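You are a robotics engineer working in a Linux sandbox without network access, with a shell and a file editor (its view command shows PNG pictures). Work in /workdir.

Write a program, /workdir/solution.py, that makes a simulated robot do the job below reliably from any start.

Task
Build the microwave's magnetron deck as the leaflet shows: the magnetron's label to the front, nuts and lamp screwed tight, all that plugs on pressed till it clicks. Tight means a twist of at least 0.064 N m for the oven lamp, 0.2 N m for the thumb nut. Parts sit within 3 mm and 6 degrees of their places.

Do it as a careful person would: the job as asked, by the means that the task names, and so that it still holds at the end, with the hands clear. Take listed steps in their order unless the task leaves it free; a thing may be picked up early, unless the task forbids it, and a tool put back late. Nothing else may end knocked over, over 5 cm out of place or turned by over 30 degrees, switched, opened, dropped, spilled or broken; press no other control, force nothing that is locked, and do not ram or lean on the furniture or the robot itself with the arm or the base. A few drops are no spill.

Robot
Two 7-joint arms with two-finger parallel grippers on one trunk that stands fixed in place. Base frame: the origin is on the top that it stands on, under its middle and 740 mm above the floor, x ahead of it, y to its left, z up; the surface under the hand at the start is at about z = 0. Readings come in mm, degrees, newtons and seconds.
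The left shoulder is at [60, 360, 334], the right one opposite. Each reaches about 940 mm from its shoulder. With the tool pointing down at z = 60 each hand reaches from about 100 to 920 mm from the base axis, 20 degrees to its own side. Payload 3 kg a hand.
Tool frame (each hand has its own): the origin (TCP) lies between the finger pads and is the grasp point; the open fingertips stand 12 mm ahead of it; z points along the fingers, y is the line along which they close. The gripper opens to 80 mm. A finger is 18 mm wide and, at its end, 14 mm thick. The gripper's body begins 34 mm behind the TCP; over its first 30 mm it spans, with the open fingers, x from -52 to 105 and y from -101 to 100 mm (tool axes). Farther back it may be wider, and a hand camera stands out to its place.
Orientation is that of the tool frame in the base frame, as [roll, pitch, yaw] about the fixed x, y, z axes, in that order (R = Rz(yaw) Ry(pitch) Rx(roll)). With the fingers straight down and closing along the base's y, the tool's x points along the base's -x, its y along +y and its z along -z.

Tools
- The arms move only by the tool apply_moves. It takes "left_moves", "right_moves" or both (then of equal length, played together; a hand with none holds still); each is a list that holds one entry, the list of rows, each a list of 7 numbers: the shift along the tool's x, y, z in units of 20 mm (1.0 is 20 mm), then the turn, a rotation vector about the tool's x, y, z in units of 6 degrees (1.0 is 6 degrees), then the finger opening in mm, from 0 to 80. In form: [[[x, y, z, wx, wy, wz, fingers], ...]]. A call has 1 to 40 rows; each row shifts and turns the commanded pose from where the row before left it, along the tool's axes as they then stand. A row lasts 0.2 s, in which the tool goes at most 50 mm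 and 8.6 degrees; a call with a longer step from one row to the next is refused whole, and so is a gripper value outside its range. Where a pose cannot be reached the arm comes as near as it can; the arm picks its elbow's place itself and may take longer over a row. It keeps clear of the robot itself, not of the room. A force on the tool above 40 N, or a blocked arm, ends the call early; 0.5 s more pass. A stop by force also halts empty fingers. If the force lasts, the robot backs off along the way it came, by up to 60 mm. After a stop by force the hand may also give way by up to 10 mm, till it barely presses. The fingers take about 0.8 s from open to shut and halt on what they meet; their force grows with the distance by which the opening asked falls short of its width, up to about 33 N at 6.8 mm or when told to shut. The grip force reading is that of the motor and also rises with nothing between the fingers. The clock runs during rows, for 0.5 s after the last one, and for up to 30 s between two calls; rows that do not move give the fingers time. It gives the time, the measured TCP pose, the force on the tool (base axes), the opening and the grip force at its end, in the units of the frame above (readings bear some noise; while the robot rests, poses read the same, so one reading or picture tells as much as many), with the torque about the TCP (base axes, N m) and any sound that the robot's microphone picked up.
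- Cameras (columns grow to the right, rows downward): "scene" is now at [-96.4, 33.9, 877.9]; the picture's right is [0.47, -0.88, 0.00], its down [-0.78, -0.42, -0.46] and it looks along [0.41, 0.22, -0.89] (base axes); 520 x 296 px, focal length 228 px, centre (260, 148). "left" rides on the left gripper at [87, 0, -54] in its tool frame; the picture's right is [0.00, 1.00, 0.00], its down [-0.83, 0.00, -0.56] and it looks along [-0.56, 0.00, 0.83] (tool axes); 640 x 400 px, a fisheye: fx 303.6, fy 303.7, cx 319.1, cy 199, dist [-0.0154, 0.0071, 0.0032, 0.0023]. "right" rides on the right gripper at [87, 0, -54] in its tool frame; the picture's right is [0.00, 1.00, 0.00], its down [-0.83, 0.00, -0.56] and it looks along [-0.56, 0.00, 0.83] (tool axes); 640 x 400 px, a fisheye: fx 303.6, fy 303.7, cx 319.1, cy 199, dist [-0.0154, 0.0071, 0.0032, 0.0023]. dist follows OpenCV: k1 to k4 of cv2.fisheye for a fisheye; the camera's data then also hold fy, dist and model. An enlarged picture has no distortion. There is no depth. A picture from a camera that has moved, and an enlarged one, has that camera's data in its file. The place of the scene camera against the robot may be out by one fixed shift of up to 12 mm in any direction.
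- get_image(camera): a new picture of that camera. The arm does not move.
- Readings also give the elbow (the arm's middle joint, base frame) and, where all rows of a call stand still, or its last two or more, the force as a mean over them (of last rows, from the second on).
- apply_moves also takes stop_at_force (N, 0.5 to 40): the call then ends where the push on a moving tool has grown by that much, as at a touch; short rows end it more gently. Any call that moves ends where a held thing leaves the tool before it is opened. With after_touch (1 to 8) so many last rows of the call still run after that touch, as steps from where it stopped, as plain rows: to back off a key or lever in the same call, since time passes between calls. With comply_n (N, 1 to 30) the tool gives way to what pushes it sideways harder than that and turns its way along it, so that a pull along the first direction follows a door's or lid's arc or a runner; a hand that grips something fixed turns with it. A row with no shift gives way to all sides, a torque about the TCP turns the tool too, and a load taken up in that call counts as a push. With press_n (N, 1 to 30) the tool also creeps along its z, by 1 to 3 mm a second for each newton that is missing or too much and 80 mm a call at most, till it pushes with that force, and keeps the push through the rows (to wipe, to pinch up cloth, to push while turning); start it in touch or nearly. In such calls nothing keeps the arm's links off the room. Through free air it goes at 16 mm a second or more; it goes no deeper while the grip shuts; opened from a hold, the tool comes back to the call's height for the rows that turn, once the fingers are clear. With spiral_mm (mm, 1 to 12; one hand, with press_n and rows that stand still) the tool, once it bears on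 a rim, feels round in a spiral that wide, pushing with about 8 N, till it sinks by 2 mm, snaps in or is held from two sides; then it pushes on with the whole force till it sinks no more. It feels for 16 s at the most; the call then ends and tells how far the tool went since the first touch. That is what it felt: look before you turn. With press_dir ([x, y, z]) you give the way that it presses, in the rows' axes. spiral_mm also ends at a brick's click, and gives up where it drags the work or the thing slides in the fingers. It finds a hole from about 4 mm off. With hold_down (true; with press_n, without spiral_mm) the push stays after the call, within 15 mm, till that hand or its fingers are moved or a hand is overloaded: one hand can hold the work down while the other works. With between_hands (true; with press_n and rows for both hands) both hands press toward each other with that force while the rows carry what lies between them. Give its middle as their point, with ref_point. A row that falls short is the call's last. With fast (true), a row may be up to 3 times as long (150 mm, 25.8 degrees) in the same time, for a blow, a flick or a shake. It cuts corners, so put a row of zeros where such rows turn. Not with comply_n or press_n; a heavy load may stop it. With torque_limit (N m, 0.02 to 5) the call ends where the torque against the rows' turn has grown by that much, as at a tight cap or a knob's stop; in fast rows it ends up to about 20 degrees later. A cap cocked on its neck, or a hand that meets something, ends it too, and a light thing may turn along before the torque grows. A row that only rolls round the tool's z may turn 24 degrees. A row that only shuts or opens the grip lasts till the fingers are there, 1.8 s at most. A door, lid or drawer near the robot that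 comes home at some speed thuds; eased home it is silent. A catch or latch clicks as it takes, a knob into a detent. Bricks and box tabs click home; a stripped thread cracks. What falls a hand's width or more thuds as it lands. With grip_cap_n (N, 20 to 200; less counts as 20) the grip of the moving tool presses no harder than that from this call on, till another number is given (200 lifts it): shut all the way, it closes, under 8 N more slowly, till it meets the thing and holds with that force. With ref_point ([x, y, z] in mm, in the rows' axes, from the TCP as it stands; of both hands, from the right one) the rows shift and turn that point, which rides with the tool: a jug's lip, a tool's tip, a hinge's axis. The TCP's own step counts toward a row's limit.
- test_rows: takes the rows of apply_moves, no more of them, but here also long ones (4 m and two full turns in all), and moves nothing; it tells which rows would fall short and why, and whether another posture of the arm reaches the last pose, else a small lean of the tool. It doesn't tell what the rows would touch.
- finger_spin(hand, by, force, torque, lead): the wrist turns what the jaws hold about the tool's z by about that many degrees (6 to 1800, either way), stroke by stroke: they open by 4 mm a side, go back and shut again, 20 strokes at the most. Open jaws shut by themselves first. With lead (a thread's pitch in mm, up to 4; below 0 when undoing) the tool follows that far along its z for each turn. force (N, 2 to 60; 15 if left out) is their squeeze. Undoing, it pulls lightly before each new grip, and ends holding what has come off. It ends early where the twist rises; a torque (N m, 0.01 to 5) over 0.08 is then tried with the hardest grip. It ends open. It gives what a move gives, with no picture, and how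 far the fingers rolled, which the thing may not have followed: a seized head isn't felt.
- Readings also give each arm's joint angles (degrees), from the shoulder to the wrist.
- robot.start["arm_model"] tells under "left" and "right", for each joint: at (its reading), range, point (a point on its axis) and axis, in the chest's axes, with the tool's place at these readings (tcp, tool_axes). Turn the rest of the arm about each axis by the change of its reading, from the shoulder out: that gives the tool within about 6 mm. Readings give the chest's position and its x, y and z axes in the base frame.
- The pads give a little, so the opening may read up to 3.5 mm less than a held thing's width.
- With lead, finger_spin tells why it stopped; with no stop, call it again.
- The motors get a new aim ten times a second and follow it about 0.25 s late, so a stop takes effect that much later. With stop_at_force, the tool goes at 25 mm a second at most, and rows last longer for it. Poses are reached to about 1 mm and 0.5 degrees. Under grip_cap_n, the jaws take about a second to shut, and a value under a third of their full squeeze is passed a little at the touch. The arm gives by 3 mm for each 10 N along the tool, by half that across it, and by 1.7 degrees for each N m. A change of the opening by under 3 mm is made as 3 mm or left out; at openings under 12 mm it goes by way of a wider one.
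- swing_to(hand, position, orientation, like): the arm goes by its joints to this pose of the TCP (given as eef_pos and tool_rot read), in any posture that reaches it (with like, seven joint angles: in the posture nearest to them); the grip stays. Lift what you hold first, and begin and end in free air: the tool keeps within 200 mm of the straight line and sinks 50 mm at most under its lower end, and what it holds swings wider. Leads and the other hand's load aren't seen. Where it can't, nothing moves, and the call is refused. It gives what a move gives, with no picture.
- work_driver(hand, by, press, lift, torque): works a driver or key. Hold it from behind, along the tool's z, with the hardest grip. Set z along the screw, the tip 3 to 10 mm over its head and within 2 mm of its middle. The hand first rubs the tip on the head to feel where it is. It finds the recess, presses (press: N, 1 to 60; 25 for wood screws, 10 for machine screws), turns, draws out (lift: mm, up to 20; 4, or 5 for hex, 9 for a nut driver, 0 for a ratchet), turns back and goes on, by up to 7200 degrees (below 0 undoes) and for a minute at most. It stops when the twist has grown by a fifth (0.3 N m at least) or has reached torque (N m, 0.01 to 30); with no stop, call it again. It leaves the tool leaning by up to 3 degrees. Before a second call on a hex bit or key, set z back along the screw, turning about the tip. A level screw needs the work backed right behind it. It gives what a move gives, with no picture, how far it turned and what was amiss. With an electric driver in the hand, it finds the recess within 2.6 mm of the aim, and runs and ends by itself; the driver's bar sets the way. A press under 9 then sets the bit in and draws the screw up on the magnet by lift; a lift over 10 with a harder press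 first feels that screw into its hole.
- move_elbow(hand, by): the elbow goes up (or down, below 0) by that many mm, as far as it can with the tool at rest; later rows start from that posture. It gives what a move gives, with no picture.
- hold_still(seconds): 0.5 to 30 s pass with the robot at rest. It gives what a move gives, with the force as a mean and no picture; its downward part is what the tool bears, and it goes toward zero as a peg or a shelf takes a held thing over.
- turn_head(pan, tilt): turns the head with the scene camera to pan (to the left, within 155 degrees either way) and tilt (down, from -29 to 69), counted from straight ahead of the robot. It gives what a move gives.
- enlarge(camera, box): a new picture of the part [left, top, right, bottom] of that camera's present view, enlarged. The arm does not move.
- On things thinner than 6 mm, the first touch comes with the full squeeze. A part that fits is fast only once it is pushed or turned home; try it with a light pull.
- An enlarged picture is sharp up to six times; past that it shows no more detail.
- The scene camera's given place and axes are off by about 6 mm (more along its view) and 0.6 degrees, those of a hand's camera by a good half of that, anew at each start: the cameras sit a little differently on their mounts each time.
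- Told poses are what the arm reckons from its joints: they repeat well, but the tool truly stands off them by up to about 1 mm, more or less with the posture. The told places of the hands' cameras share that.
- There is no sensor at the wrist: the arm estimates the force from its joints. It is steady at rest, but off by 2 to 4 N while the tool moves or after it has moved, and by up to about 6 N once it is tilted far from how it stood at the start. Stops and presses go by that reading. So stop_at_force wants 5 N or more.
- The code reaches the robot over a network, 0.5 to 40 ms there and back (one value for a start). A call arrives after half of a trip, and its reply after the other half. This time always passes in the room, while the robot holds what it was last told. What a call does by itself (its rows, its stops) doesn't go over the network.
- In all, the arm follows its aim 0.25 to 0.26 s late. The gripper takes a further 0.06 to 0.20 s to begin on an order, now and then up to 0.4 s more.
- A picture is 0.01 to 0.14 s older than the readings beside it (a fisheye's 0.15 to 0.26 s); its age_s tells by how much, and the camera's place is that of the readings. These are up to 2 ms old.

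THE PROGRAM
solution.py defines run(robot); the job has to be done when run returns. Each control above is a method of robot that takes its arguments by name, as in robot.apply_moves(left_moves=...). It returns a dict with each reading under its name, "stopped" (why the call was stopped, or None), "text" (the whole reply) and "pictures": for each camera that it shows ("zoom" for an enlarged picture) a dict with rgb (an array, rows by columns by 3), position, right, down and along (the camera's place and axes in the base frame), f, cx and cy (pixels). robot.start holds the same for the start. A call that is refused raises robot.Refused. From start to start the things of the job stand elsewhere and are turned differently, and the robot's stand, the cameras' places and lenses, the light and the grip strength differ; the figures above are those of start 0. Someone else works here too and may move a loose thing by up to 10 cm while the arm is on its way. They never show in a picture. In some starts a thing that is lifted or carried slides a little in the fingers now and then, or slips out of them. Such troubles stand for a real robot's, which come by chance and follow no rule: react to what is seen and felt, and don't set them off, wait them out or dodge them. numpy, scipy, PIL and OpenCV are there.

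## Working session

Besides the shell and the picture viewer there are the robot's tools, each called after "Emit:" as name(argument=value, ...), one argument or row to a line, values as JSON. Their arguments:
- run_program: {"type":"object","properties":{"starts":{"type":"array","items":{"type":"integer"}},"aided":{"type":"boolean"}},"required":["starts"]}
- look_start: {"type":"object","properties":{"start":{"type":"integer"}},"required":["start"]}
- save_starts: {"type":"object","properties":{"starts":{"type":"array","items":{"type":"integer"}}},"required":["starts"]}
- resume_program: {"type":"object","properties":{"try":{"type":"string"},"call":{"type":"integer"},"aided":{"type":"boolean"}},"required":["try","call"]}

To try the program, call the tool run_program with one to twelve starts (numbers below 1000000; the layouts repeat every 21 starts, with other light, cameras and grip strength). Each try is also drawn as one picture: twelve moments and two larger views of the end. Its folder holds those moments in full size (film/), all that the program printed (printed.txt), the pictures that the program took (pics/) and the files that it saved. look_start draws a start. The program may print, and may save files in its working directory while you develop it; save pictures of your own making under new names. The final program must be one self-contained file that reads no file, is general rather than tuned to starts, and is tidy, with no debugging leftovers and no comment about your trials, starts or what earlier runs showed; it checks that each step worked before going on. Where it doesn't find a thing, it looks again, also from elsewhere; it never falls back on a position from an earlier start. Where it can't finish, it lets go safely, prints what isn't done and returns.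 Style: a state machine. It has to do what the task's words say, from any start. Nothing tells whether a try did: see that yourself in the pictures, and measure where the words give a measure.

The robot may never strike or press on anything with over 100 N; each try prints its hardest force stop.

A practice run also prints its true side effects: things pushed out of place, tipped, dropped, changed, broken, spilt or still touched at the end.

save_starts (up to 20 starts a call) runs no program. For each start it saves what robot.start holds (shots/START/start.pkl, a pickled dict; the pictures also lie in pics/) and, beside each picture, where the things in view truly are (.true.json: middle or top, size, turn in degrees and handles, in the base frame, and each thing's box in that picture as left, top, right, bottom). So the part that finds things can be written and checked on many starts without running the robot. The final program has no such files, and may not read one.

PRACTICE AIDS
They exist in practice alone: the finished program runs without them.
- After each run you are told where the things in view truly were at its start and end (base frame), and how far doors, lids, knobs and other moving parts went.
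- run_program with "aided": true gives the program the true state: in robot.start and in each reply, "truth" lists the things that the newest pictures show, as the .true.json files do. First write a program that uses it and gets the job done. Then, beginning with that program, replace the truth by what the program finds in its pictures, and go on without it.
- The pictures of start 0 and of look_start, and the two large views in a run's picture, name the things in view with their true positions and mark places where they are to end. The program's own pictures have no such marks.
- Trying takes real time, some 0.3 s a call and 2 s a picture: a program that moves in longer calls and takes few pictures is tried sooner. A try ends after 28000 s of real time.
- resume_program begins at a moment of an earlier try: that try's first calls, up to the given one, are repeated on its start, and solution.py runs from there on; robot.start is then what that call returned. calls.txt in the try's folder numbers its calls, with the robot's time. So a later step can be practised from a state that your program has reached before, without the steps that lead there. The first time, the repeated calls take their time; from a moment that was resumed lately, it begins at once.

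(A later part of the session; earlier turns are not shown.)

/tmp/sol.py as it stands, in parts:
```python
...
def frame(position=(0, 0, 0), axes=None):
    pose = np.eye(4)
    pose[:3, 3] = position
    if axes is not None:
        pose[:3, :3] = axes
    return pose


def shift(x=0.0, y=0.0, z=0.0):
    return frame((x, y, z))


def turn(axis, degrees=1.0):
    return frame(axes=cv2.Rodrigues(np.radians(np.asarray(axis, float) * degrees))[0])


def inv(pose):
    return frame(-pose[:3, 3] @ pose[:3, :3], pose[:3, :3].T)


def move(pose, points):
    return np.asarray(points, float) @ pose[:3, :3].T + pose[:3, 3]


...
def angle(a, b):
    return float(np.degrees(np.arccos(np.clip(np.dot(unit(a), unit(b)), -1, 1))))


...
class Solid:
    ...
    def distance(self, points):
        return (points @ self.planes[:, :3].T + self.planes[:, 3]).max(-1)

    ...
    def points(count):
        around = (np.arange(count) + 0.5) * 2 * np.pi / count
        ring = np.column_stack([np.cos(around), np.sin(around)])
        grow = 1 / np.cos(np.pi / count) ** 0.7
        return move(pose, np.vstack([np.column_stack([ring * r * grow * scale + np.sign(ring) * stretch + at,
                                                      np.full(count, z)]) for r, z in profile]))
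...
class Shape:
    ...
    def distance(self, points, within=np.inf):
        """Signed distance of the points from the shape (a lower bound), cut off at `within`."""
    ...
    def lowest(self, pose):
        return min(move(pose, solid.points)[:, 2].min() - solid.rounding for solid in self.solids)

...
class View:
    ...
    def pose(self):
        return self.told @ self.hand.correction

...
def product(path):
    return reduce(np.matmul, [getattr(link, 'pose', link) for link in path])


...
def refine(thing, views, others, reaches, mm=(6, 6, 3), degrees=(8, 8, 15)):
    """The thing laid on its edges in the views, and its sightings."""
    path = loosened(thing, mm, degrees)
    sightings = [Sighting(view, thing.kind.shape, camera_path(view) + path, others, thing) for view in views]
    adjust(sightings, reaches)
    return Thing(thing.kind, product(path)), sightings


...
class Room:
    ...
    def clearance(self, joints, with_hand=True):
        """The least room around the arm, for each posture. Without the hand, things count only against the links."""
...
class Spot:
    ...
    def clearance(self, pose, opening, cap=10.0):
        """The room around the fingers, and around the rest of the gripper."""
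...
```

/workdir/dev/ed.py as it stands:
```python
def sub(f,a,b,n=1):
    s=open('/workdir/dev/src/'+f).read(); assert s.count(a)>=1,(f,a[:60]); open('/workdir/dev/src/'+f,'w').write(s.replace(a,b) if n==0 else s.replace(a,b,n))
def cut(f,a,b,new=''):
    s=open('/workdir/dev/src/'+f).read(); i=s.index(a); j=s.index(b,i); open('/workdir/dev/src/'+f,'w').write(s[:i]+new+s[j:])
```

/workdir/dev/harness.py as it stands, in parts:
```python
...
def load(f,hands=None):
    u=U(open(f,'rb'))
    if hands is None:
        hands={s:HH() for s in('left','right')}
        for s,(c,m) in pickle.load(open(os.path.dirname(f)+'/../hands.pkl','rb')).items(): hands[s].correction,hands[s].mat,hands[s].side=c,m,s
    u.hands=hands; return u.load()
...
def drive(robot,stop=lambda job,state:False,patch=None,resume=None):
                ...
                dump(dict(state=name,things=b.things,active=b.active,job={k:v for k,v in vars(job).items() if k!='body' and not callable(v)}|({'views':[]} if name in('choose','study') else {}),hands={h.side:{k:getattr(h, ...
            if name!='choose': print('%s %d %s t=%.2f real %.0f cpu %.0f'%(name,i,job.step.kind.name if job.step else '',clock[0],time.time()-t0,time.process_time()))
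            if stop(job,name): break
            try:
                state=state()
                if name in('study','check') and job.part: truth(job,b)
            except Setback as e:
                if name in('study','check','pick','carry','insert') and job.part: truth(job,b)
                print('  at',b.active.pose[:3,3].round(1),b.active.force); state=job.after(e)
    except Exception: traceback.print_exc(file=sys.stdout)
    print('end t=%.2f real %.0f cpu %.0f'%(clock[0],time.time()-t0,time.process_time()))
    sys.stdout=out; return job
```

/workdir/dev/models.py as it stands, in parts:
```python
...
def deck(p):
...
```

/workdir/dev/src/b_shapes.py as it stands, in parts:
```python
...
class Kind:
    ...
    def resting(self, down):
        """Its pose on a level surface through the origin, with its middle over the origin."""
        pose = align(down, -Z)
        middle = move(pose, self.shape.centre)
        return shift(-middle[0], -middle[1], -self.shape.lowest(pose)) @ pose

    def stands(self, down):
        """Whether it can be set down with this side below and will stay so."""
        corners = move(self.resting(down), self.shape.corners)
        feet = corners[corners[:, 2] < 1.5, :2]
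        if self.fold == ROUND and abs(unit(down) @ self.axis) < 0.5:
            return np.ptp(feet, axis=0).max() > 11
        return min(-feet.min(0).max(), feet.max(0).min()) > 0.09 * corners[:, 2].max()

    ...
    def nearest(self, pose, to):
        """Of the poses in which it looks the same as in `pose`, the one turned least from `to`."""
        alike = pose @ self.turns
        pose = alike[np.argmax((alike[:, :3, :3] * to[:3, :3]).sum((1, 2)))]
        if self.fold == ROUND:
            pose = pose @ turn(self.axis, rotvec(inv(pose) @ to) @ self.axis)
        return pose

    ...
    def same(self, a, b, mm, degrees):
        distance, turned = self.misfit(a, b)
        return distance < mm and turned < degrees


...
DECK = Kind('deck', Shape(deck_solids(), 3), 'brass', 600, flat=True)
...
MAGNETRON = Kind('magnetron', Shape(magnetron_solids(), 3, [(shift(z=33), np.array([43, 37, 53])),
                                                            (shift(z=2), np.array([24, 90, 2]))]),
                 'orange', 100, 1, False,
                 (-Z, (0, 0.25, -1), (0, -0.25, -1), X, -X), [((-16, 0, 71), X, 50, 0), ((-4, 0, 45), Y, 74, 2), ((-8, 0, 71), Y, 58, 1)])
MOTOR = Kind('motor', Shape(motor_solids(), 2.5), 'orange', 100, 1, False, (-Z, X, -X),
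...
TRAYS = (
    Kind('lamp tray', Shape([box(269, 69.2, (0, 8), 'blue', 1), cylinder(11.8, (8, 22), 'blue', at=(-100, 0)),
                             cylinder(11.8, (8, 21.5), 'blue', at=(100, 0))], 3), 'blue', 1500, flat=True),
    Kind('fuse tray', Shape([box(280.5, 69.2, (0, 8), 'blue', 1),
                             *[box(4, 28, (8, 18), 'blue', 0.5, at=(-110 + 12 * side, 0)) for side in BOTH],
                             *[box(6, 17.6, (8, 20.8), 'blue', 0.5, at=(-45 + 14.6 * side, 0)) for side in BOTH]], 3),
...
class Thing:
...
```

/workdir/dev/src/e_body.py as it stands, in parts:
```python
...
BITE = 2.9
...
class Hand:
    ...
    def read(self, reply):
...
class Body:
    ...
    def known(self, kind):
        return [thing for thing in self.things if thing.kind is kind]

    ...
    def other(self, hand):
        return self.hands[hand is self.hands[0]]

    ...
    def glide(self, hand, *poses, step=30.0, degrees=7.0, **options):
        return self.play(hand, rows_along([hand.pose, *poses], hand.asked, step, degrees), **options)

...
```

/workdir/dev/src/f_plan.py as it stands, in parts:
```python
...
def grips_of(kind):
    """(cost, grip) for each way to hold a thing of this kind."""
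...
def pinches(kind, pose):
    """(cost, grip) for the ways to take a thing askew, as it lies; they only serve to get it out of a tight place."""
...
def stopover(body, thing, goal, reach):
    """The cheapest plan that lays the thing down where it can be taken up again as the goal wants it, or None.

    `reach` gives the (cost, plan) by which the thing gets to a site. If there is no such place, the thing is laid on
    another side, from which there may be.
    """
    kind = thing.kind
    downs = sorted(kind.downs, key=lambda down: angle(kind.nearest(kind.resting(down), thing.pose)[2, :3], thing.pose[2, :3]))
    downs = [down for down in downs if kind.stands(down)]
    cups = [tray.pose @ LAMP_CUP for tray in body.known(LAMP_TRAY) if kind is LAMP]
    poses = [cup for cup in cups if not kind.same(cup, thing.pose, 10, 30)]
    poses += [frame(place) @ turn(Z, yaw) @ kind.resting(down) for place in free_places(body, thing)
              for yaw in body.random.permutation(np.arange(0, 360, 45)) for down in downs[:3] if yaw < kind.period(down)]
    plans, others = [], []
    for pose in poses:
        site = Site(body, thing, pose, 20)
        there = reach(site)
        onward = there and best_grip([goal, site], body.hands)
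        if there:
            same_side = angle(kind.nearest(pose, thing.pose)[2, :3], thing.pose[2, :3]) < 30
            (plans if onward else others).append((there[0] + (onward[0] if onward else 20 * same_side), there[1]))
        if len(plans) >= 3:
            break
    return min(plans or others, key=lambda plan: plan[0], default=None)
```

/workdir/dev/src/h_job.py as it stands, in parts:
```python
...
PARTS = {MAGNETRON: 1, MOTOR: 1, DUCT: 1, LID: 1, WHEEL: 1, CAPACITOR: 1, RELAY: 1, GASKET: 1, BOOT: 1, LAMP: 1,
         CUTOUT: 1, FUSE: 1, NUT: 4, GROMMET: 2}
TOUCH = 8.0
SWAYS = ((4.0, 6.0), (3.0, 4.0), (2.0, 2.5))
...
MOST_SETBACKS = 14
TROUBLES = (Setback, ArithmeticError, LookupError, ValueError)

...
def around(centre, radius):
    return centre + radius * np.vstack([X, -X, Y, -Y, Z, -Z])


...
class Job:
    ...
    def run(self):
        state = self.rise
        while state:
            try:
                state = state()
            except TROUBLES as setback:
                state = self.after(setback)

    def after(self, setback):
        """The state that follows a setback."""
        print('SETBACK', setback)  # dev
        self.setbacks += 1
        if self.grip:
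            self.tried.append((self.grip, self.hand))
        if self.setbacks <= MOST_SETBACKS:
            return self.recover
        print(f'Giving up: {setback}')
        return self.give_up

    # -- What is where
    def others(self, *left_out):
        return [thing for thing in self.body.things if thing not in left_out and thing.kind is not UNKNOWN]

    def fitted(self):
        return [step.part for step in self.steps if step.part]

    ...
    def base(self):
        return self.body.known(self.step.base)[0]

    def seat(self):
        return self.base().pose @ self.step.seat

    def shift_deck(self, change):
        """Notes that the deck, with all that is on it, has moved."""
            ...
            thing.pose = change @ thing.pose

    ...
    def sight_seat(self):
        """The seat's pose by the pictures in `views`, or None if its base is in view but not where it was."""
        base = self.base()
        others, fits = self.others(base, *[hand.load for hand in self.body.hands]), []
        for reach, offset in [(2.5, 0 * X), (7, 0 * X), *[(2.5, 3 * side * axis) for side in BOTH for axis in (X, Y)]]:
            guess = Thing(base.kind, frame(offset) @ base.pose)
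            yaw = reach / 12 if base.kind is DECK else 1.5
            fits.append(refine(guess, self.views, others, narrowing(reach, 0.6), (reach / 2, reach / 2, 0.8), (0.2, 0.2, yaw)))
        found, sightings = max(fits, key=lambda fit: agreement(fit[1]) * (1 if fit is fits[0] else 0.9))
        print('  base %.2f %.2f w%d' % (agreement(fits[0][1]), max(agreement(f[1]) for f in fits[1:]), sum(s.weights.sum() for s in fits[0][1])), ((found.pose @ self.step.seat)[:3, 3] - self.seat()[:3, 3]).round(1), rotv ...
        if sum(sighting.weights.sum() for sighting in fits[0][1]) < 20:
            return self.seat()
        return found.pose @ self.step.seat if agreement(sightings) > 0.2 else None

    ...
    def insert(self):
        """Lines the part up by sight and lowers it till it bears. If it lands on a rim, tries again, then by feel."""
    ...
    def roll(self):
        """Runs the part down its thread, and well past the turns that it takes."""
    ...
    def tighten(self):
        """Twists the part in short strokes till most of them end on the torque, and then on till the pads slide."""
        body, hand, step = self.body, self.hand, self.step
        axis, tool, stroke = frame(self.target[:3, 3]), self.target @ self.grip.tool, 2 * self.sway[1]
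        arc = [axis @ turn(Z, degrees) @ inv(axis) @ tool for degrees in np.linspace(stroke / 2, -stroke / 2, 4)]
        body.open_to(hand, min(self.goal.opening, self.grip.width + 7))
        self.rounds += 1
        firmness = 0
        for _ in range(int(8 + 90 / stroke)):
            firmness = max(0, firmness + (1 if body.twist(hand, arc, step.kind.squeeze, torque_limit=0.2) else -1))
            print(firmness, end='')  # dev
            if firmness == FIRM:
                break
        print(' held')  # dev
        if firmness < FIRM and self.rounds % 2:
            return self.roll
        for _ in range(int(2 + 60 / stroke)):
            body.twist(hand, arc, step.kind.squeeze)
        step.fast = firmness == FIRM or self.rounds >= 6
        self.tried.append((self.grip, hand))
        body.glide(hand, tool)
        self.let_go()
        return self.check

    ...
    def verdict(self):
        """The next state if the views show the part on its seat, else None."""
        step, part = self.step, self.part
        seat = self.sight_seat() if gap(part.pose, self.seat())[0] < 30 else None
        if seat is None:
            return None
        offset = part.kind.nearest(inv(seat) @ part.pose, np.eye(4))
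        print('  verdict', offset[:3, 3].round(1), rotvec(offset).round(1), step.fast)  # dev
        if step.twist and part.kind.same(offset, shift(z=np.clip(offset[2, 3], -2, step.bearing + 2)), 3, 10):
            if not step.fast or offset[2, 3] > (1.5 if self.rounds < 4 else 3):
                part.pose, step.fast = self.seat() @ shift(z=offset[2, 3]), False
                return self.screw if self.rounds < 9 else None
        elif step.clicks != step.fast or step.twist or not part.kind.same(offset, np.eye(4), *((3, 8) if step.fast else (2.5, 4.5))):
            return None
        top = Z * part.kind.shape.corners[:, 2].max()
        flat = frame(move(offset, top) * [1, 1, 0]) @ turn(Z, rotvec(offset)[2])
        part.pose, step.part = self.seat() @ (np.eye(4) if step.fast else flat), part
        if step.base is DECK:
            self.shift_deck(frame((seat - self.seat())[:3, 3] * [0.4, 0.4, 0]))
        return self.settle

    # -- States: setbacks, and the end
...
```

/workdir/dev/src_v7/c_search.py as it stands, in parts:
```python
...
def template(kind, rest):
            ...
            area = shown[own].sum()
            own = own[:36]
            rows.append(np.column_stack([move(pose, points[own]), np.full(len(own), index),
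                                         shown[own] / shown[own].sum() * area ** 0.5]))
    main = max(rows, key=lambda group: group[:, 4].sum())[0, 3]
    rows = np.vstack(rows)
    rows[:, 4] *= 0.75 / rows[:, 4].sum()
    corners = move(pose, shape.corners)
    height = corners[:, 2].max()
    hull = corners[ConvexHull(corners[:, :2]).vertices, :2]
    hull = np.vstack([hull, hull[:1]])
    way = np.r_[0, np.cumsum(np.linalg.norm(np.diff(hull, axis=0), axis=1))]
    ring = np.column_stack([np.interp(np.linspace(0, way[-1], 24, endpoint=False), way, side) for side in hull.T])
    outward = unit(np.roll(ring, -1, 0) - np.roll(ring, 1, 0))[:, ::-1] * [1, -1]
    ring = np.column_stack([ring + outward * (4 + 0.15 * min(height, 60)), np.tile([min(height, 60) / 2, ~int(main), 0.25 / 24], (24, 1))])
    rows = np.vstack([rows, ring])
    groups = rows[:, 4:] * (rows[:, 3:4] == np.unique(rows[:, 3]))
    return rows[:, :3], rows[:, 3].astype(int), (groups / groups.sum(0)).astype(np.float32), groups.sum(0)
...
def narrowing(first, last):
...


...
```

```bash
cd /workdir/dev; cat src/d_arm.py
```

```text
# ---------------------------------------------------------------------------
# The arms: kinematics and bulk
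# ---------------------------------------------------------------------------

UPPER_ARM, ELBOW, FOREARM, WRIST, REACH = 316.0, 82.5, 384.0, 88.0, 207.0
LINKS = ((0, 0, 0), (0, -90, 0), (0, 90, UPPER_ARM), (ELBOW, 90, 0), (-ELBOW, -90, FOREARM), (0, 90, 0),
         (WRIST, 90, REACH))
JOINT_ZEROS = np.array([0, 0, 0, 0, 0, 180.0, 0])
JOINT_SENSES = {'left': np.array([-1, 1, -1, -1, -1, -1, -1]), 'right': np.array([1, 1, 1, -1, 1, -1, 1])}
SHOULDER = np.array([60.0, 360.0, 334.0])
FOOT_ZONE = (100, 143)  # Radius and height of the space round each arm's foot that the robot keeps its hands out of.
HALF_TURN = np.diag([-1.0, -1.0, 1.0])
TWISTS = {degrees: turn(X, degrees)[:3, :3] for degrees in (-90, 0, 90)}

# Balls that cover the arm: link (-1 is the foot, 6 the tool), middle in that link's frame, radius.
ARM_BALLS = np.array([
    (-1, -85, 0, -290, 80), (-1, -5, 45, -310, 62), (-1, -5, -45, -310, 62), (-1, 0, 0, -250, 74),
    (0, 0, 0, -170, 64), (0, 0, -35, -85, 66), (0, 0, -65, 0, 68), (1, 0, 0, 0, 62), (1, 0, 0, 65, 68),
    (1, 0, -80, 45, 76), (2, 0, 0, -165, 68), (2, 0, 0, -95, 62), (2, 45, 35, -40, 62),
    (3, 0, 0, -52, 64), (3, 0, 0, 52, 64), (3, -50, 45, 30, 62), (4, 0, 0, -275, 62), (4, 0, 15, -215, 60),
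    (4, 0, 62, -160, 42), (4, 0, 85, -110, 38), (4, 0, 88, -55, 44), (4, 0, 72, 0, 58),
    (5, 0, 0, -5, 54), (5, 88, 28, 0, 56), (5, 88, -25, 0, 54), (6, 0, 0, -130, 49), (6, 0, 70, -122, 30),
    (6, 0, -70, -122, 30), (6, 93, 0, -64, 24), (6, 52, 0, -86, 20), (6, -38, 0, -60, 28),
    *[(6, 0, y, z, 32) for y in (-80, -40, 0, 40, 80) for z in (-55, -86)],
    *[(6, 0, y, -8, 23) for y in (-48, -24, 0, 24, 48)]], float)
FOOT, TRUNK, FOREARM_BALLS, OUTER_ARM, HAND_BALLS = slice(0, 5), slice(0, 13), slice(16, 20), slice(19, 46), slice(28, None)
BEYOND_ZONE = np.r_[0, 4:len(ARM_BALLS)]


def about_z(radians):
    cosine, sine = np.cos(radians), np.sin(radians)
    axes = np.zeros(np.shape(radians) + (3, 3))
    axes[..., 0, 0], axes[..., 0, 1], axes[..., 1, 0], axes[..., 1, 1], axes[..., 2, 2] = cosine, -sine, sine, cosine, 1
    return axes


class Arm:
    """Joint angles are in degrees, as the robot reads them.

    `shunned` holds postures that did not work out; `leeway` is how much nearer to the robot itself the arm may be planned.
    """

    def __init__(self, side, limits):
        self.shoulder = SHOULDER * [1, 1 if side == 'left' else -1, 1]
        self.senses = JOINT_SENSES[side]
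        self.low, self.high = np.array(limits, float).T
        self.shunned, self.leeway = [], 0.0

    def links(self, joints):
        """Origins and axes of the foot and the seven links; the last is the tool."""
        joints = np.radians(np.asarray(joints, float) * self.senses + JOINT_ZEROS)
        origins = [np.broadcast_to(self.shoulder, joints.shape[:-1] + (3,))]
        axes = [np.broadcast_to(np.eye(3), joints.shape[:-1] + (3, 3))]
        for index, (sideways, degrees, along) in enumerate(LINKS):
            turned = axes[-1] @ TWISTS[degrees] @ about_z(joints[..., index])
            origins.append(origins[-1] + axes[-1][..., 0] * sideways + turned[..., 2] * along)
            axes.append(turned)
        axes[-1] = axes[-1] @ HALF_TURN
        return np.stack(origins, -2), np.stack(axes, -3)

    def tool(self, joints):
        origins, axes = self.links(joints)
        return frame(origins[-1], axes[-1])

    def balls(self, joints, table=ARM_BALLS):
        """Middles and radii of the balls that cover the arm."""
        origins, axes = self.links(joints)
        link = table[:, 0].astype(int) + 1
        centres = origins[..., link, :] + (axes[..., link, :, :] @ table[:, 1:4, None])[..., 0]
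        return np.concatenate([centres, np.broadcast_to(table[:, 4:], centres.shape[:-1] + (1,))], -1)

    def postures(self, pose, step=3.0):
        """The joint angles that reach the pose, for the last joint in steps over its range."""
        last = np.radians(np.arange(self.low[6], self.high[6], step) * self.senses[6])
        sixth_axes = pose[:3, :3] @ HALF_TURN @ about_z(-last) @ TWISTS[-90]
        wrist = pose[:3, 3] - self.shoulder - REACH * pose[:3, 2] - WRIST * sixth_axes[..., 0]
        upper, lower = np.hypot(UPPER_ARM, ELBOW), np.hypot(FOREARM, ELBOW)
        found = []
        with np.errstate(invalid='ignore'):
            fourth = (np.arccos((upper ** 2 + lower ** 2 - (wrist ** 2).sum(-1)) / (2 * upper * lower))
                      + np.arctan2(UPPER_ARM, ELBOW) + np.arctan2(FOREARM, ELBOW) - 2 * np.pi)
            across = ELBOW - ELBOW * np.cos(fourth) - UPPER_ARM * np.sin(fourth)
            along = ELBOW * np.sin(fourth) - UPPER_ARM * np.cos(fourth) - FOREARM
            back = -np.einsum('nji,nj->ni', sixth_axes, wrist)
            lean = np.arcsin(back[:, 2] / across)
            for fifth in (lean, np.pi - lean):
                sixth = np.arctan2(along, across * np.cos(fifth)) - np.arctan2(back[:, 1], back[:, 0])
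                outer = TWISTS[90] @ about_z(fourth) @ TWISTS[-90] @ about_z(fifth) @ TWISTS[90] @ about_z(sixth)
                inner = sixth_axes @ outer.swapaxes(1, 2)
                for sign in BOTH:
                    found.append(np.column_stack([np.arctan2(sign * inner[:, 1, 2], sign * inner[:, 0, 2]),
                                                  sign * np.arccos(np.clip(inner[:, 2, 2], -1, 1)),
                                                  np.arctan2(sign * inner[:, 2, 1], -sign * inner[:, 2, 0]),
                                                  fourth, fifth, sixth, last]))
            middle = (self.low + self.high) / 2
            joints = ((np.degrees(np.vstack(found)) - JOINT_ZEROS) * self.senses - middle + 180) % 360 - 180 + middle
            return joints[self.margin(joints) > 3]

    def margin(self, joints):
        return np.minimum(joints - self.low, self.high - joints).min(-1)

    def strain(self, joints):
        """How awkward a posture is: near a joint's end, stretched out, wrung, or like one that was not reached."""
        room = np.minimum(joints - self.low, self.high - joints)
        return (4 * np.exp(-room / 7).sum(-1) + 4 * np.exp((28 - joints[..., 3]) / 10)
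                + ((joints[..., [0, 2, 4]] / [110, 130, 90]) ** 2).sum(-1)
                + sum(6 * np.exp(-((joints - posture) ** 2).sum(-1) / 40 ** 2) for posture in self.shunned))

    def nearest(self, pose, joints):
        """The posture for this pose that follows on from `joints`, or None."""
        found = self.postures(pose, 1.5)
        if not len(found):
            return None
        return found[np.argmin(((found - joints) ** 2).sum(1) + 30 * self.strain(found))]


CAMERA = frame((87, 0, -54), np.column_stack([Y, np.cross(unit((-0.5612, 0, 0.8277)), Y), unit((-0.5612, 0, 0.8277))]))
TIP = 12.25


@cache
def gripper_parts(opening):
    """The fingers, the body and the camera: each as its pose in the tool's frame and its boxes' low and high corners."""
    fingers = []
    for half, inner, outer, back, front in ((7.2, 0, 14.4, 0, TIP), (9, 0, 14.4, -5.5, 10.5), (9.3, 8.4, 19, -11, -5.5),
                                            (10, 11, 22.6, -17, -11), (10.5, 12.5, 26, -34, -17)):
        fingers += [((-half, opening / 2 + inner, back), (half, opening / 2 + outer, front)),
                    ((-half, -opening / 2 - outer, back), (half, -opening / 2 - inner, front))]
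    body = [((-20.5, -102, -150), (20.5, 102, -34)), ((-53, -17, -80), (-20, 17, -42)), ((20, -7, -104), (82, 7, -66)),
            ((-45, -32, -160), (45, 32, -106))]
    camera = [((-13.3, -13.3, -24.7), (13.3, 13.3, 1.9))]
    return [(pose, np.array(boxes, float)) for pose, boxes in ((np.eye(4), fingers), (np.eye(4), body), (CAMERA, camera))]


@cache
def gripper_corners(opening):
    ends = list(itertools.product((False, True), repeat=3))
    return [move(pose, np.where(ends, boxes[:, :1], boxes[:, 1:]).reshape(-1, 3)) for pose, boxes in gripper_parts(opening)]


@cache
def fingers_at(opening):
    solids = []
    outline = [(x * side, z) for side in BOTH for x, z in ((8.8, -5.5), (8.8, 9.3), (6.3, 11.8))]
    for side in BOTH:
        for colour, inner, outer in (('black', 0, 9.5), ('metal', 9.5, 14.35)):
            solids.append(Solid([(x, side * (opening / 2 + y), z) for x, z in outline for y in (inner, outer)], colour))
        sections = ((8.8, 8.4, 16, -5.5), (10.5, 18.5, 26, -23), (10.5, 12.5, 26, -34))
        solids.append(Solid([(x * k, side * (opening / 2 + y), z) for x, *ys, z in sections for y in ys for k in BOTH],
                            weight=0))
    return Kind('fingers', Shape(solids + [box(40, 202, (-105, -34), weight=0)], 0.7))


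# ---------------------------------------------------------------------------
# What stands in the way
# ---------------------------------------------------------------------------

def box_distance(offsets):
    """Signed distance from a box, given how far a point lies outside its sides along each axis."""
    outside = np.maximum(offsets, 0)
    return np.sqrt(np.einsum('...k,...k', outside, outside)) + np.minimum(offsets.max(-1), 0)


class Room:
    """The things as rough boxes, and the other arm, against which a whole arm with its load is checked."""

    def __init__(self, things, arm, other, load=None):
        self.arm, self.other = arm, other
        self.table = ARM_BALLS if load is None else np.vstack([ARM_BALLS, [(6, *point, 6) for point in load]])
        self.radii = self.table[:, 4]
        blocks = [(thing.pose @ pose, half) for thing in things for pose, half in thing.kind.shape.blocks]
        self.axes = np.hstack([pose[:3, :3] for pose, _ in blocks]).astype(np.float32)
        self.centres = np.concatenate([pose[:3, 3] @ pose[:3, :3] for pose, _ in blocks]).astype(np.float32)
        self.halves = np.concatenate([half for _, half in blocks]).astype(np.float32)

    def clearance(self, joints, with_hand=True):
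        """The least room around the arm, for each posture. Without the hand, things count only against the links."""
        centres = self.arm.balls(np.atleast_2d(joints), self.table)[..., :3]

        def between(part, others, radii):
            own = centres[:, part]
            squares = (own ** 2).sum(-1)[..., None] + (others ** 2).sum(-1)[..., None, :] - 2 * own @ others.swapaxes(-1, -2)
            return (np.sqrt(np.maximum(squares, 0)) - self.radii[part, None] - radii).min((1, 2))

        moving = slice(TRUNK.stop - 3, None if with_hand else HAND_BALLS.start - 3)
        outer = slice(OUTER_ARM.start, None) if with_hand else OUTER_ARM
        offsets = np.abs(centres[:, moving].astype(np.float32) @ self.axes - self.centres) - self.halves
        things = box_distance(offsets.reshape(*offsets.shape[:2], -1, 3)).min(-1)
        x, y, z = np.moveaxis(centres[:, OUTER_ARM], -1, 0)
        feet = box_distance(np.stack([np.hypot(x - SHOULDER[0], np.abs(y) - SHOULDER[1]), z], -1) - FOOT_ZONE)
        return np.min([(np.minimum(things, centres[:, moving, 2]) - self.radii[moving]).min(1),
                       (feet - self.radii[OUTER_ARM]).min(1) + self.arm.leeway,
                       between(slice(FOOT.stop, None), self.other[BEYOND_ZONE, :3], self.other[BEYOND_ZONE, 3]) - 10,
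                       2 * (between(outer, centres[:, TRUNK], self.radii[TRUNK]) - 8 + self.arm.leeway),
                       between(HAND_BALLS, centres[:, FOREARM_BALLS], self.radii[FOREARM_BALLS]) + 20], axis=0)

    def passes(self, start, end, margin):
        """Whether the straight way between two postures keeps the margin, or what its ends have of it."""
        count = 3 + int((np.abs(end - start) @ [8, 8, 6, 6, 3, 3, 1.5]) / 25)
        room = self.clearance(np.linspace(start, end, count))
        steps = np.arange(count)
        return bool((room >= np.minimum(margin, np.minimum(room[0] + 2 * steps, room[-1] + 2 * steps[::-1])) - 1).all())

    def exits(self, joints, margin, random):
        """Postures near this one with more room: with the tool raised, and at random."""
        raised = [joints]
        for _ in range(4):
            posture = self.arm.nearest(shift(z=55) @ self.arm.tool(raised[-1]), raised[-1])
            raised += [] if posture is None else [posture]
        near = np.vstack([raised, joints + random.normal(0, 1, (120, 7)) * random.uniform(3, 25, (120, 1))])
        room = self.clearance(near)
        return near[(room > min(room[0] + 8, margin + 5)) & (self.arm.margin(near) > 3)][:18]

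    def route(self, start, end, margin, random, passed):
        """Postures by way of which the arm gets from start to end, or None. It has lately come through `passed`."""
        if self.passes(start, end, margin):
            return [end]
        raised = np.array([0, -25, 0, 130, 0, 75, 0])
        for spread, kept in ((20, margin), (45, margin), (45, margin * 0.7), (70, margin * 0.4)):
            stops = start + (end - start) * random.uniform(-0.1, 1.1, (400, 1))
            stops += (raised - stops) * [0, 1, 1, 1, 1, 1, 0] * random.uniform(0, spread / 60, (400, 1))
            stops += random.normal(0, spread, (400, 7)) * random.uniform(0.1, 0.8, (400, 1))
            stops = stops[self.arm.margin(stops) > 6]
            stops = np.vstack([start, end, *passed, *self.exits(start, kept, random), *self.exits(end, kept, random),
                               stops[self.clearance(stops) > kept + 5][:110]])
            lengths = np.linalg.norm((stops[:, None] - stops) * [1.5, 1.5, 1.2, 1.2, 0.8, 0.8, 0.4], axis=2) + 15
            lengths[0, 1] = lengths[1, 0] = np.inf
            proven = set()
            for _ in range(400):
                before = dijkstra(lengths, indices=1, return_predecessors=True)[1]
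                if before[0] < 0:
                    break
                way = [0]
                while way[-1] != 1:
                    way.append(before[way[-1]])
                for a, b in itertools.pairwise(way):
                    if (a, b) not in proven and not self.passes(stops[a], stops[b], kept):
                        lengths[a, b] = lengths[b, a] = np.inf
                        break
                    proven.add((a, b))
                else:
                    return list(stops[way[1:]])
        return None


class Spot:
    """The things around one place in their true shapes, against which the gripper is checked."""

    def __init__(self, things, centre):
        points, planes = [np.zeros((1, 3))], [np.array([[0, 0, 1.0, 0]])]
        for thing in things:
            shape, local = thing.kind.shape, move(inv(thing.pose), centre)
            near = [s for s in shape.solids if s.distance(local) < 230]
            planes += [solid.planes @ inv(thing.pose) for solid in near]
            if near:
                points.append(move(thing.pose, shape.wires[np.linalg.norm(shape.wires - local, axis=1) < 230]))
        self.points = np.vstack(points).astype(np.float32)
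        self.planes = np.vstack(planes).astype(np.float32)
        self.firsts = np.cumsum([0] + [len(p) for p in planes[:-1]])

    def distance(self, points, table=True):
        heights = points.astype(np.float32) @ self.planes[:, :3].T + self.planes[:, 3]
        return np.maximum.reduceat(heights, self.firsts, axis=1)[:, not table:].min(1, initial=np.inf)

    def clearance(self, pose, opening, cap=10.0):
        """The room around the fingers, and around the rest of the gripper."""
        room = []
        for (mount, boxes), corners in zip(gripper_parts(opening), gripper_corners(opening)):
            low, high = boxes[:, 0], boxes[:, 1]
            local = move(inv(pose @ mount).astype(np.float32), self.points)
            near = local[((local > low.min(0) - cap) & (local < high.max(0) + cap)).all(1)][:, None]
            room.append(min(self.distance(move(pose, corners)).min(),
                            box_distance(np.maximum(low - near, near - high)).min(initial=cap)))
        return room[0], min(room[1:])
```

```bash
cd /workdir/dev; cat > /tmp/e4.py <<'EOF'
import sys; sys.path.insert(0,'/workdir/dev')
from ed import *
sub('h_job.py',"""            except TROUBLES as setback:
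                state = self.after(setback)
""","""            except TROUBLES as setback:
                print(f'Setback in the state "{state.__name__}": {setback}')
                state = self.after(setback)
""")
sub('h_job.py',"""        if self.setbacks <= MOST_SETBACKS:
            return self.recover
        print(f'Giving up: {setback}')
        return self.give_up
""","""        return self.recover if self.setbacks <= MOST_SETBACKS else self.give_up
""")
sub('h_job.py',"""    def after(self, setback):
        \"\"\"The state that follows a setback.\"\"\"
        print('SETBACK', setback)  # dev
""","""    def after_setback(self):
        \"\"\"Counts a setback, and gives the state that follows it.\"\"\"
""")
sub('h_job.py',"state = self.after(setback)","state = self.after_setback()")
sub('h_job.py',"""            self.shift_deck(frame((seat - self.seat())[:3, 3] * [0.4, 0.4, 0]))
""","""            self.shift_deck(frame((seat - self.seat())[:3, 3] * [0.4, 0.4, 0]))
        print(f'The {part.kind.name} is fitted.')
""")
sub('h_job.py',"""        firmness = 0
""","""        firmness, torque = 0, max(step.twist, LEAST_TORQUE)
""")
sub('h_job.py',"torque_limit=0.2)","torque_limit=torque)")
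cut('h_job.py',"TOUCH = 8.0","TROUBLES =",'''TOUCH = 8.0  # N, and
LEAST_TORQUE = 0.2  # N m: the least that the arm can tell from its own noise.
SWAYS = ((4.0, 6.0), (3.0, 4.0), (2.0, 2.5))  # The mm and degrees by which a hand moves either way as it screws.
# How far a part may have slid (mm) and swung (degrees) between the fingers: the likelier cases, then the rest.
SLIPS = ([(0, 0), (4, 0), (8, 0), (-4, 0), *itertools.product((0, 4, 8), (-18, -6, 6, 18))],
         [*itertools.product((12, 16, 20, 24), (0, -10, 10, -22, 22)), *itertools.product((0, 6), (-42, -30, 30, 42))])
DABS = [turn(Z, degrees)[:3, 0] * radius for radius, count in ((0.9, 6), (1.7, 10))
        for degrees in np.linspace(0, 360, count, endpoint=False)]
FIRM = 4  # A part is tight once this many more strokes have ended on the torque than not.
MOST_MISSES = 5
MOST_SETBACKS = 14
''')
sub('h_job.py',"TOUCH = 8.0  # N, and\nLEAST_TORQUE = 0.2  # N m: the least that the arm can tell from its own noise.\n","TOUCH, LEAST_TORQUE = 8.0, 0.2  # The least force (N) and torque (N m) that the arm can tell from its own noise.\n")
EOF
python3 /tmp/e4.py; sed -i "s/state=job.after(e)/print('SETBACK',e); state=job.after_setback()/" harness.py; grep -n "\.after(" *.py; python3 build.py /tmp/sol.py; awk 'length>125{print FILENAME":"FNR": "$0}' src/*.py | grep -v '# dev$' | cut -c1-230
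```

```text
2539 lines
src/b_shapes.py:137:                  (-Z, (0, 0.25, -1), (0, -0.25, -1), X, -X), [((-16, 0, 71), X, 50, 0), ((-4, 0, 45), Y, 74, 2), ((-8, 0, 71), Y, 58, 1)])
src/b_shapes.py:159:              'brass', 300, 2, False, (Y, X, Z, -Z), [((0, 0, 19), X, 30, 0), ((0, 0, 19), Y, 28, 0), ((0, 0, 12), Z, 40, 20)])
src/b_shapes.py:165:             'red', 150, 2, False, (-Z, Y, Z, X), [((0, 0, 11), Y, 20, 0), ((0, 0, 11), X, 36, 0.5), ((0, 0, 9.3), Z, 18.7, 5)])
src/b_shapes.py:168:             'white', 150, ROUND, False, (X, (1, 0, -0.24), -Z), [((0, 0, 37), Y, 25, 0), ((0, 0, 27), Z, 54, 20)], squeeze=20)
src/c_search.py:96:     ring = np.column_stack([ring + outward * (4 + 0.15 * min(height, 60)), np.tile([min(height, 60) / 2, ~int(main), 0.25 / 24], (24, 1))])
src/c_search.py:131:         flat = (row / depth).clip(0, height - 1).astype(np.int32) * width + (column / depth).clip(0, width - 1).astype(np.int32)
src/c_search.py:173:             peaks = np.flatnonzero((best >= np.roll(best, 1)) & (best >= np.roll(best, -1)) & (best > max(0.4, 0.85 * best.max())))
src/c_search.py:185:                 found.append((fine.max() - 0.02 * rest, Thing(kind, frame(place) @ turn(Z, yaw) @ kind.resting(kind.downs[rest]))))
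src/c_search.py:206:     worth = [view.clear(points, others, thing).mean() * view.f / np.linalg.norm(thing.middle - view.pose[:3, 3]) for view in views]
src/c_search.py:246:         if not seeing or len(near) > 0.8 * tries or any(kind.same(guess.pose, other.pose, kind.shape.radius / 4, 11) for other in near):
src/e_body.py:119:         return (np.abs(x) < 750 - border) & (y < np.where(np.abs(x) < 210, 10, 205) - border / 2) & (points[..., 0] > border - 110)
src/e_body.py:215:         lap = [frame(np.cross(side, Z) * reach * a + side * BITE * b) @ tool for a, b in ((-1, -1), (1, -1), (1, 1), (-1, 1))]
src/f_plan.py:8: EXIT_STEPS = [((0, 0, 1), -1.0), *[((*side, up), 0.3 - 0.8 * up) for up in (1, 0) for side in ((1, 0), (0, 1), (0, -1), (-1, 0))]]
src/f_plan.py:16:     """`tool` is the tool's pose in the thing's frame. `give` is by how much the width may shrink as the thing turns square."""
src/f_plan.py:183:             if cells[0] != cells[1] and any(min(*self.spot.clearance(p, opening), self.around.distance(move(p, load)).min()) < 1.5
src/f_plan.py:232:         if pull.any() and min(DECK.shape.distance(move(inv(deck.pose), wires - pull * share), 3).min() for share in (0.5, 1)) < 1.5:
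src/f_plan.py:269:     downs = sorted(kind.downs, key=lambda down: angle(kind.nearest(kind.resting(down), thing.pose)[2, :3], thing.pose[2, :3]))
src/h_job.py:150:             fits.append(refine(guess, self.views, others, narrowing(reach, 0.6), (reach / 2, reach / 2, 0.8), (0.2, 0.2, yaw)))
src/h_job.py:245:         body.things += [Thing(STAND, frame(part.pose[:3, 3] * [1, 1, 0]) @ align(X, part.pose[:3, 0] * [1, 1, 0])) for part in body.known(MAGNETRON)
src/h_job.py:321:             if (thing.kind in PARTS or thing.kind in TRAYS) and thing.kind.shape.distance(move(inv(thing.pose), [part.middle]))[0] < radius + 40:
src/h_job.py:322:                 seen, sightings = refine(thing, self.views, self.others(thing), narrowing(4, 0.9), (3, 3, 1.5), 1 if thing.kind.flat else 3)
src/h_job.py:367:         grips, self.tried = (pinches(part.kind, source.poses[0]), self.tried[-2:]) if askew else (grips_of(part.kind), self.tried)
src/h_job.py:615:         elif step.clicks != step.fast or step.twist or not part.kind.same(offset, np.eye(4), *((3, 8) if step.fast else (2.5, 4.5))):
src/h_job.py:671:                 body.glide(hand, shift(z=-2 - hand.load.kind.shape.lowest(hand.load.pose)) @ hand.pose, step=5, stop_at_force=6)
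```

```bash
cd /workdir/dev; cat > /tmp/e5.py <<'EOF'
import sys; sys.path.insert(0,'/workdir/dev')
from ed import *
sub('b_shapes.py',"""                 'orange', 100, 1, False,
                 (-Z, (0, 0.25, -1), (0, -0.25, -1), X, -X), [((-16""","""                 'orange', 100, 1, False, (-Z, (0, 0.25, -1), (0, -0.25, -1), X, -X),
                 [((-16""")
sub('b_shapes.py',"(Y, X, Z, -Z), [((0, 0, 19)","(Y, X, Z, -Z),\n             [((0, 0, 19)")
sub('b_shapes.py',"(-Z, Y, Z, X), [((0, 0, 11)","(-Z, Y, Z, X),\n            [((0, 0, 11)")
sub('b_shapes.py',"(X, (1, 0, -0.24), -Z), [((0, 0, 37)","(X, (1, 0, -0.24), -Z),\n            [((0, 0, 37)")
sub('c_search.py',"""    ring = np.column_stack([ring + outward * (4 + 0.15 * min(height, 60)), np.tile([min(height, 60) / 2, ~int(main), 0.25 / 24], (24, 1))])
""","""    ring = np.column_stack([ring + outward * (4 + 0.15 * height), np.tile([height / 2, ~int(main), 0.25 / 24], (24, 1))])
""")
sub('c_search.py',"    height = corners[:, 2].max()\n","    height = min(corners[:, 2].max(), 60)\n")
sub('c_search.py',"""        flat = (row / depth).clip(0, height - 1).astype(np.int32) * width + (column / depth).clip(0, width - 1).astype(np.int32)
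""","""        flat = ((row / depth).clip(0, height - 1).astype(np.int32) * width
                + (column / depth).clip(0, width - 1).astype(np.int32))
""")
sub('c_search.py',"""(best >= np.roll(best, -1)) & (best > max(0.4""","""(best >= np.roll(best, -1))
                                   & (best > max(0.4""")
sub('c_search.py',"""                found.append((fine.max() - 0.02 * rest, Thing(kind, frame(place) @ turn(Z, yaw) @ kind.resting(kind.downs[rest]))))
""","""                pose = frame(place) @ turn(Z, yaw) @ kind.resting(kind.downs[rest])
                found.append((fine.max() - 0.02 * rest, Thing(kind, pose)))
""")
sub('c_search.py',"view.pose[:3, 3]) for view in views]\n    return [views[k]","view.pose[:3, 3])\n             for view in views]\n    return [views[k]")
sub('c_search.py',"""        if not seeing or len(near) > 0.8 * tries or any(kind.same(guess.pose, other.pose, kind.shape.radius / 4, 11) for other in near):
""","""        repeated = any(kind.same(guess.pose, other.pose, kind.shape.radius / 4, 11) for other in near)
        if not seeing or repeated or len(near) > 0.8 * tries:
""")
sub('e_body.py',"""        return (np.abs(x) < 750 - border) & (y < np.where(np.abs(x) < 210, 10, 205) - border / 2) & (points[..., 0] > border - 110)
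""","""        back = np.where(np.abs(x) < 210, 10, 205)
        return (np.abs(x) < 750 - border) & (y < back - border / 2) & (points[..., 0] > border - 110)
""")
sub('e_body.py',"side * BITE * b) @ tool for a, b in","side * BITE * b) @ tool\n               for a, b in")
sub('f_plan.py',"EXIT_STEPS = [((0, 0, 1), -1.0), *[(","EXIT_STEPS = [((0, 0, 1), -1.0),\n              *[(")
sub('f_plan.py',"`give` is by how much the width may shrink as the thing turns square.","`give` is how much narrower the thing may get as it turns.")
sub('f_plan.py',"""            if cells[0] != cells[1] and any(min(*self.spot.clearance(p, opening), self.around.distance(move(p, load)).min()) < 1.5
                                            for p in (here, halfway)):
""","""            rooms = (min(*self.spot.clearance(p, opening), self.around.distance(move(p, load)).min()) for p in (here, halfway))
            if cells[0] != cells[1] and any(left < 1.5 for left in rooms):
""".replace("rooms = (min(*self.spot.clearance(p, opening), self.around.distance(move(p, load)).min()) for p","rooms = (min(*self.spot.clearance(p, opening), self.around.distance(move(p, load)).min())\n                     for p"))
sub('f_plan.py',"""        if pull.any() and min(DECK.shape.distance(move(inv(deck.pose), wires - pull * share), 3).min() for share in (0.5, 1)) < 1.5:
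            return None
        return 0, pull
""","""        rooms = (DECK.shape.distance(move(inv(deck.pose), wires - pull * share), 3).min() for share in (0.5, 1))
        return None if pull.any() and min(rooms) < 1.5 else (0, pull)
""")
sub('f_plan.py',"""    downs = sorted(kind.downs, key=lambda down: angle(kind.nearest(kind.resting(down), thing.pose)[2, :3], thing.pose[2, :3]))
    downs = [down for down in downs if kind.stands(down)]
""","""
    def tipped(pose):
        return angle(kind.nearest(pose, thing.pose)[2, :3], thing.pose[2, :3])

    downs = sorted(filter(kind.stands, kind.downs), key=lambda down: tipped(kind.resting(down)))
""")
sub('f_plan.py',"""            same_side = angle(kind.nearest(pose, thing.pose)[2, :3], thing.pose[2, :3]) < 30
            (plans if onward else others).append((there[0] + (onward[0] if onward else 20 * same_side), there[1]))
""","""            (plans if onward else others).append((there[0] + (onward[0] if onward else 20 * (tipped(pose) < 30)), there[1]))
""")
sub('h_job.py',"""            yaw = reach / 12 if base.kind is DECK else 1.5
            fits.append(refine(guess, self.views, others, narrowing(reach, 0.6), (reach / 2, reach / 2, 0.8), (0.2, 0.2, yaw)))
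""","""            mm, degrees = (reach / 2, reach / 2, 0.8), (0.2, 0.2, reach / 12 if base.kind is DECK else 1.5)
            fits.append(refine(guess, self.views, others, narrowing(reach, 0.6), mm, degrees))
""")
sub('h_job.py',"""[1, 1, 0])) for part in body.known(MAGNETRON)
                        if part.pose""","""[1, 1, 0]))
                        for part in body.known(MAGNETRON) if part.pose""")
sub('h_job.py',"""            if (thing.kind in PARTS or thing.kind in TRAYS) and thing.kind.shape.distance(move(inv(thing.pose), [part.middle]))[0] < radius + 40:
                seen, sightings = refine(thing, self.views, self.others(thing), narrowing(4, 0.9), (3, 3, 1.5), 1 if thing.kind.flat else 3)
""","""            distance = thing.kind.shape.distance(move(inv(thing.pose), [part.middle]))[0]
            if (thing.kind in PARTS or thing.kind in TRAYS) and distance < radius + 40:
                degrees = 1 if thing.kind.flat else 3
                seen, sightings = refine(thing, self.views, self.others(thing), narrowing(4, 0.9), (3, 3, 1.5), degrees)
""")
sub('h_job.py',"""        grips, self.tried = (pinches(part.kind, source.poses[0]), self.tried[-2:]) if askew else (grips_of(part.kind), self.tried)
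""","""        grips = grips_of(part.kind)
        if askew:
            grips, self.tried = pinches(part.kind, source.poses[0]), self.tried[-2:]
""")
sub('h_job.py',"""        elif step.clicks != step.fast or step.twist or not part.kind.same(offset, np.eye(4), *((3, 8) if step.fast else (2.5, 4.5))):
""","""        elif step.clicks != step.fast or step.twist or not part.kind.same(offset, np.eye(4), *tolerance):
""")
sub('h_job.py',"""        if step.twist and part.kind.same(offset, shift(""","""        tolerance = (3, 8) if step.fast else (2.5, 4.5)
        if step.twist and part.kind.same(offset, shift(""")
sub('h_job.py',"""                body.glide(hand, shift(z=-2 - hand.load.kind.shape.lowest(hand.load.pose)) @ hand.pose, step=5, stop_at_force=6)
""","""                height = hand.load.kind.shape.lowest(hand.load.pose)
                body.glide(hand, shift(z=-2 - height) @ hand.pose, step=5, stop_at_force=6)
""")
sub('h_job.py',"""        \"\"\"Lifts both hands over everything that may stand on the table.\"\"\"""","""        \"\"\"Lifts both hands. Till the table has been seen, they keep out of all space where something may stand.\"\"\"""")
EOF
python3 /tmp/e5.py; python3 build.py /tmp/sol.py; awk 'length>125{print FILENAME":"FNR": "$0}' src/*.py | grep -v '# dev$' | cut -c1-200; python3 - <<'EOF'
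import ast,builtins,re
src=open('/tmp/sol.py').read(); t=ast.parse(src)
names=[n.id for n in ast.walk(t) if isinstance(n,ast.Name) and isinstance(n.ctx,ast.Load)]+[n.attr for n in ast.walk(t) if isinstance(n,ast.Attribute)]
from collections import Counter; c=Counter(names)
defs=[n.name for n in ast.walk(t) if isinstance(n,(ast.FunctionDef,ast.ClassDef))]+[x.id for n in t.body if isinstance(n,ast.Assign) for tg in n.targets for x in ast.walk(tg) if isinstance(x,ast.Name)]+[a.asname or a.name for n in t.body if isinstance(n,(ast.Import,ast.ImportFrom)) for a in n.names]
print('unused',[d for d in defs if not c[d] and not d.startswith('__')])
import symtable
def walk(s):
    for y in s.get_symbols():
        if y.is_global() and y.is_referenced() and y.get_name() not in G and not hasattr(builtins,y.get_name()): print('undefined',y.get_name(),s.get_name())
        if s.get_type()=='function' and y.is_local() and y.is_assigned() and not y.is_referenced() and not y.get_name().startswith('_') and not any(y.get_name() in [f for f in ch.get_frees()] for ch in s.get_children() if ch.get_type()=='function'): print('unused local',y.get_name(),s.get_name())
    for ch in s.get_children(): walk(ch)
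s=symtable.symtable(src,'x','exec'); G={y.get_name() for y in s.get_symbols() if y.is_assigned() or y.is_imported() or y.is_namespace()}; walk(s)
print(re.findall(r'print\(.*',src))
EOF
```

```text
2558 lines
unused ['DOWN']
unused local ring points
unused local grow points
unused local normals hull_edges
unused local rest edges
unused local probes faces
unused local pull equations
unused local columns adjust
unused local way template
unused local points best_views
unused local middle variants
unused local ends gripper_corners
unused local side fingers_at
unused local inner fingers_at
unused local outer fingers_at
unused local side roll
unused local across swayed
unused local axis swayed
unused local cost best_pull
unused local downs stopover
unused local tool close_in
unused local raised carry
unused local axis tighten
['print(f\'Setback in the state "{state.__name__}": {setback}\')', "print(f'The {part.kind.name} is fitted.')", "print('Not done: ' + ', '.join(undone) if undone else 'The magnetron deck is built.')"]
```

```bash
cd /workdir/dev; sed -i '/^DOWN = turn(Y, 180)$/d' src/e_body.py; grep -l "DOWN" *.py; cat rp.py | head -30; grep -B1 "direct False" ../runs/029_start{44,49}/log.txt | grep "plan [0-9]* [a-z]* t=" | head -4; grep -n "def stopover" -A32 src/f_plan.py | sed -n 6,33p
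```

```text
ex.py
exp1.py
import sys,glob,time,re
from lib import *
from fake import Fake
from harness import load
np.set_printoptions(suppress=True,linewidth=200)
def at(run,pat,n=0):
    k=int(run.split('start')[-1].split('_')[0])%21; j=Job(Fake(k if k<20 else 0)); b=j.body
    f=sorted(glob.glob(f'/workdir/runs/{run}/ck/*{pat}*'))[n]; s=load(f,{h.side:h for h in b.hands}); vars(j).update(s['job']); b.things=s['things']; b.active=s['active']
    for h in b.hands:
        vars(h).update(s['hands'][h.side])
        if 'joints' not in s['hands'][h.side]: h.joints=PARKED.copy(); h.pose=h.arm.tool(PARKED)
        T=h.pose; b.robot.swing_to(h.side,T[:3,3].tolist(),Rotation.from_matrix(T[:3,:3]).as_euler('xyz',degrees=True).tolist(),h.joints.tolist())
    return j
def why(j):
    b=j.body; src=Site(b,j.part,j.part.pose,max(20,j.step.entry+4),SLANT)
    for name,site in [('src',src)]+[('goal',g) for g in j.goal_sites()]:
        for h in b.hands:
            t=time.time(); gs=grips_of(j.part.kind); opts=[(g,i) for _,g in gs for _,i in site.options(g,h)]; fits=[(g,i) for g,i in opts if site.fit(g,i)]
            ok=[(g,i) for g,i in fits[::1+len(fits)//60] if site.stance_in(g,h,i)]
            print(name,h.side,len(gs),len(opts),len(fits),len(ok),sorted({(int(g.width),g.lean) for g,i in ok}),'%.0fs'%(time.time()-t))
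../runs/029_start44/log.txt-plan 10 cutout t=2005.70 real 3943 cpu 239
../runs/029_start44/log.txt-plan 13 relay t=2300.30 real 4438 cpu 308
../runs/029_start49/log.txt-plan 10 cutout t=1950.60 real 3671 cpu 257
../runs/029_start49/log.txt-plan 13 relay t=2200.90 real 4064 cpu 318
268-    """
269-    kind = thing.kind
270-
271-    def tipped(pose):
272-        return angle(kind.nearest(pose, thing.pose)[2, :3], thing.pose[2, :3])
273-
274-    downs = sorted(filter(kind.stands, kind.downs), key=lambda down: tipped(kind.resting(down)))
275-    cups = [tray.pose @ LAMP_CUP for tray in body.known(LAMP_TRAY) if kind is LAMP]
276-    poses = [cup for cup in cups if not kind.same(cup, thing.pose, 10, 30)]
277-    poses += [frame(place) @ turn(Z, yaw) @ kind.resting(down) for place in free_places(body, thing)
278-              for yaw in body.random.permutation(np.arange(0, 360, 45)) for down in downs[:3] if yaw < kind.period(down)]
279-    plans, others = [], []
280-    for pose in poses:
281-        site = Site(body, thing, pose, 20)
282-        there = reach(site)
283-        onward = there and best_grip([goal, site], body.hands)
284-        if there:
285-            (plans if onward else others).append((there[0] + (onward[0] if onward else 20 * (tipped(pose) < 30)), there[1]))
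286-        if len(plans) >= 3:
287-            break
288-    return min(plans or others, key=lambda plan: plan[0], default=None)
289-
290-
```

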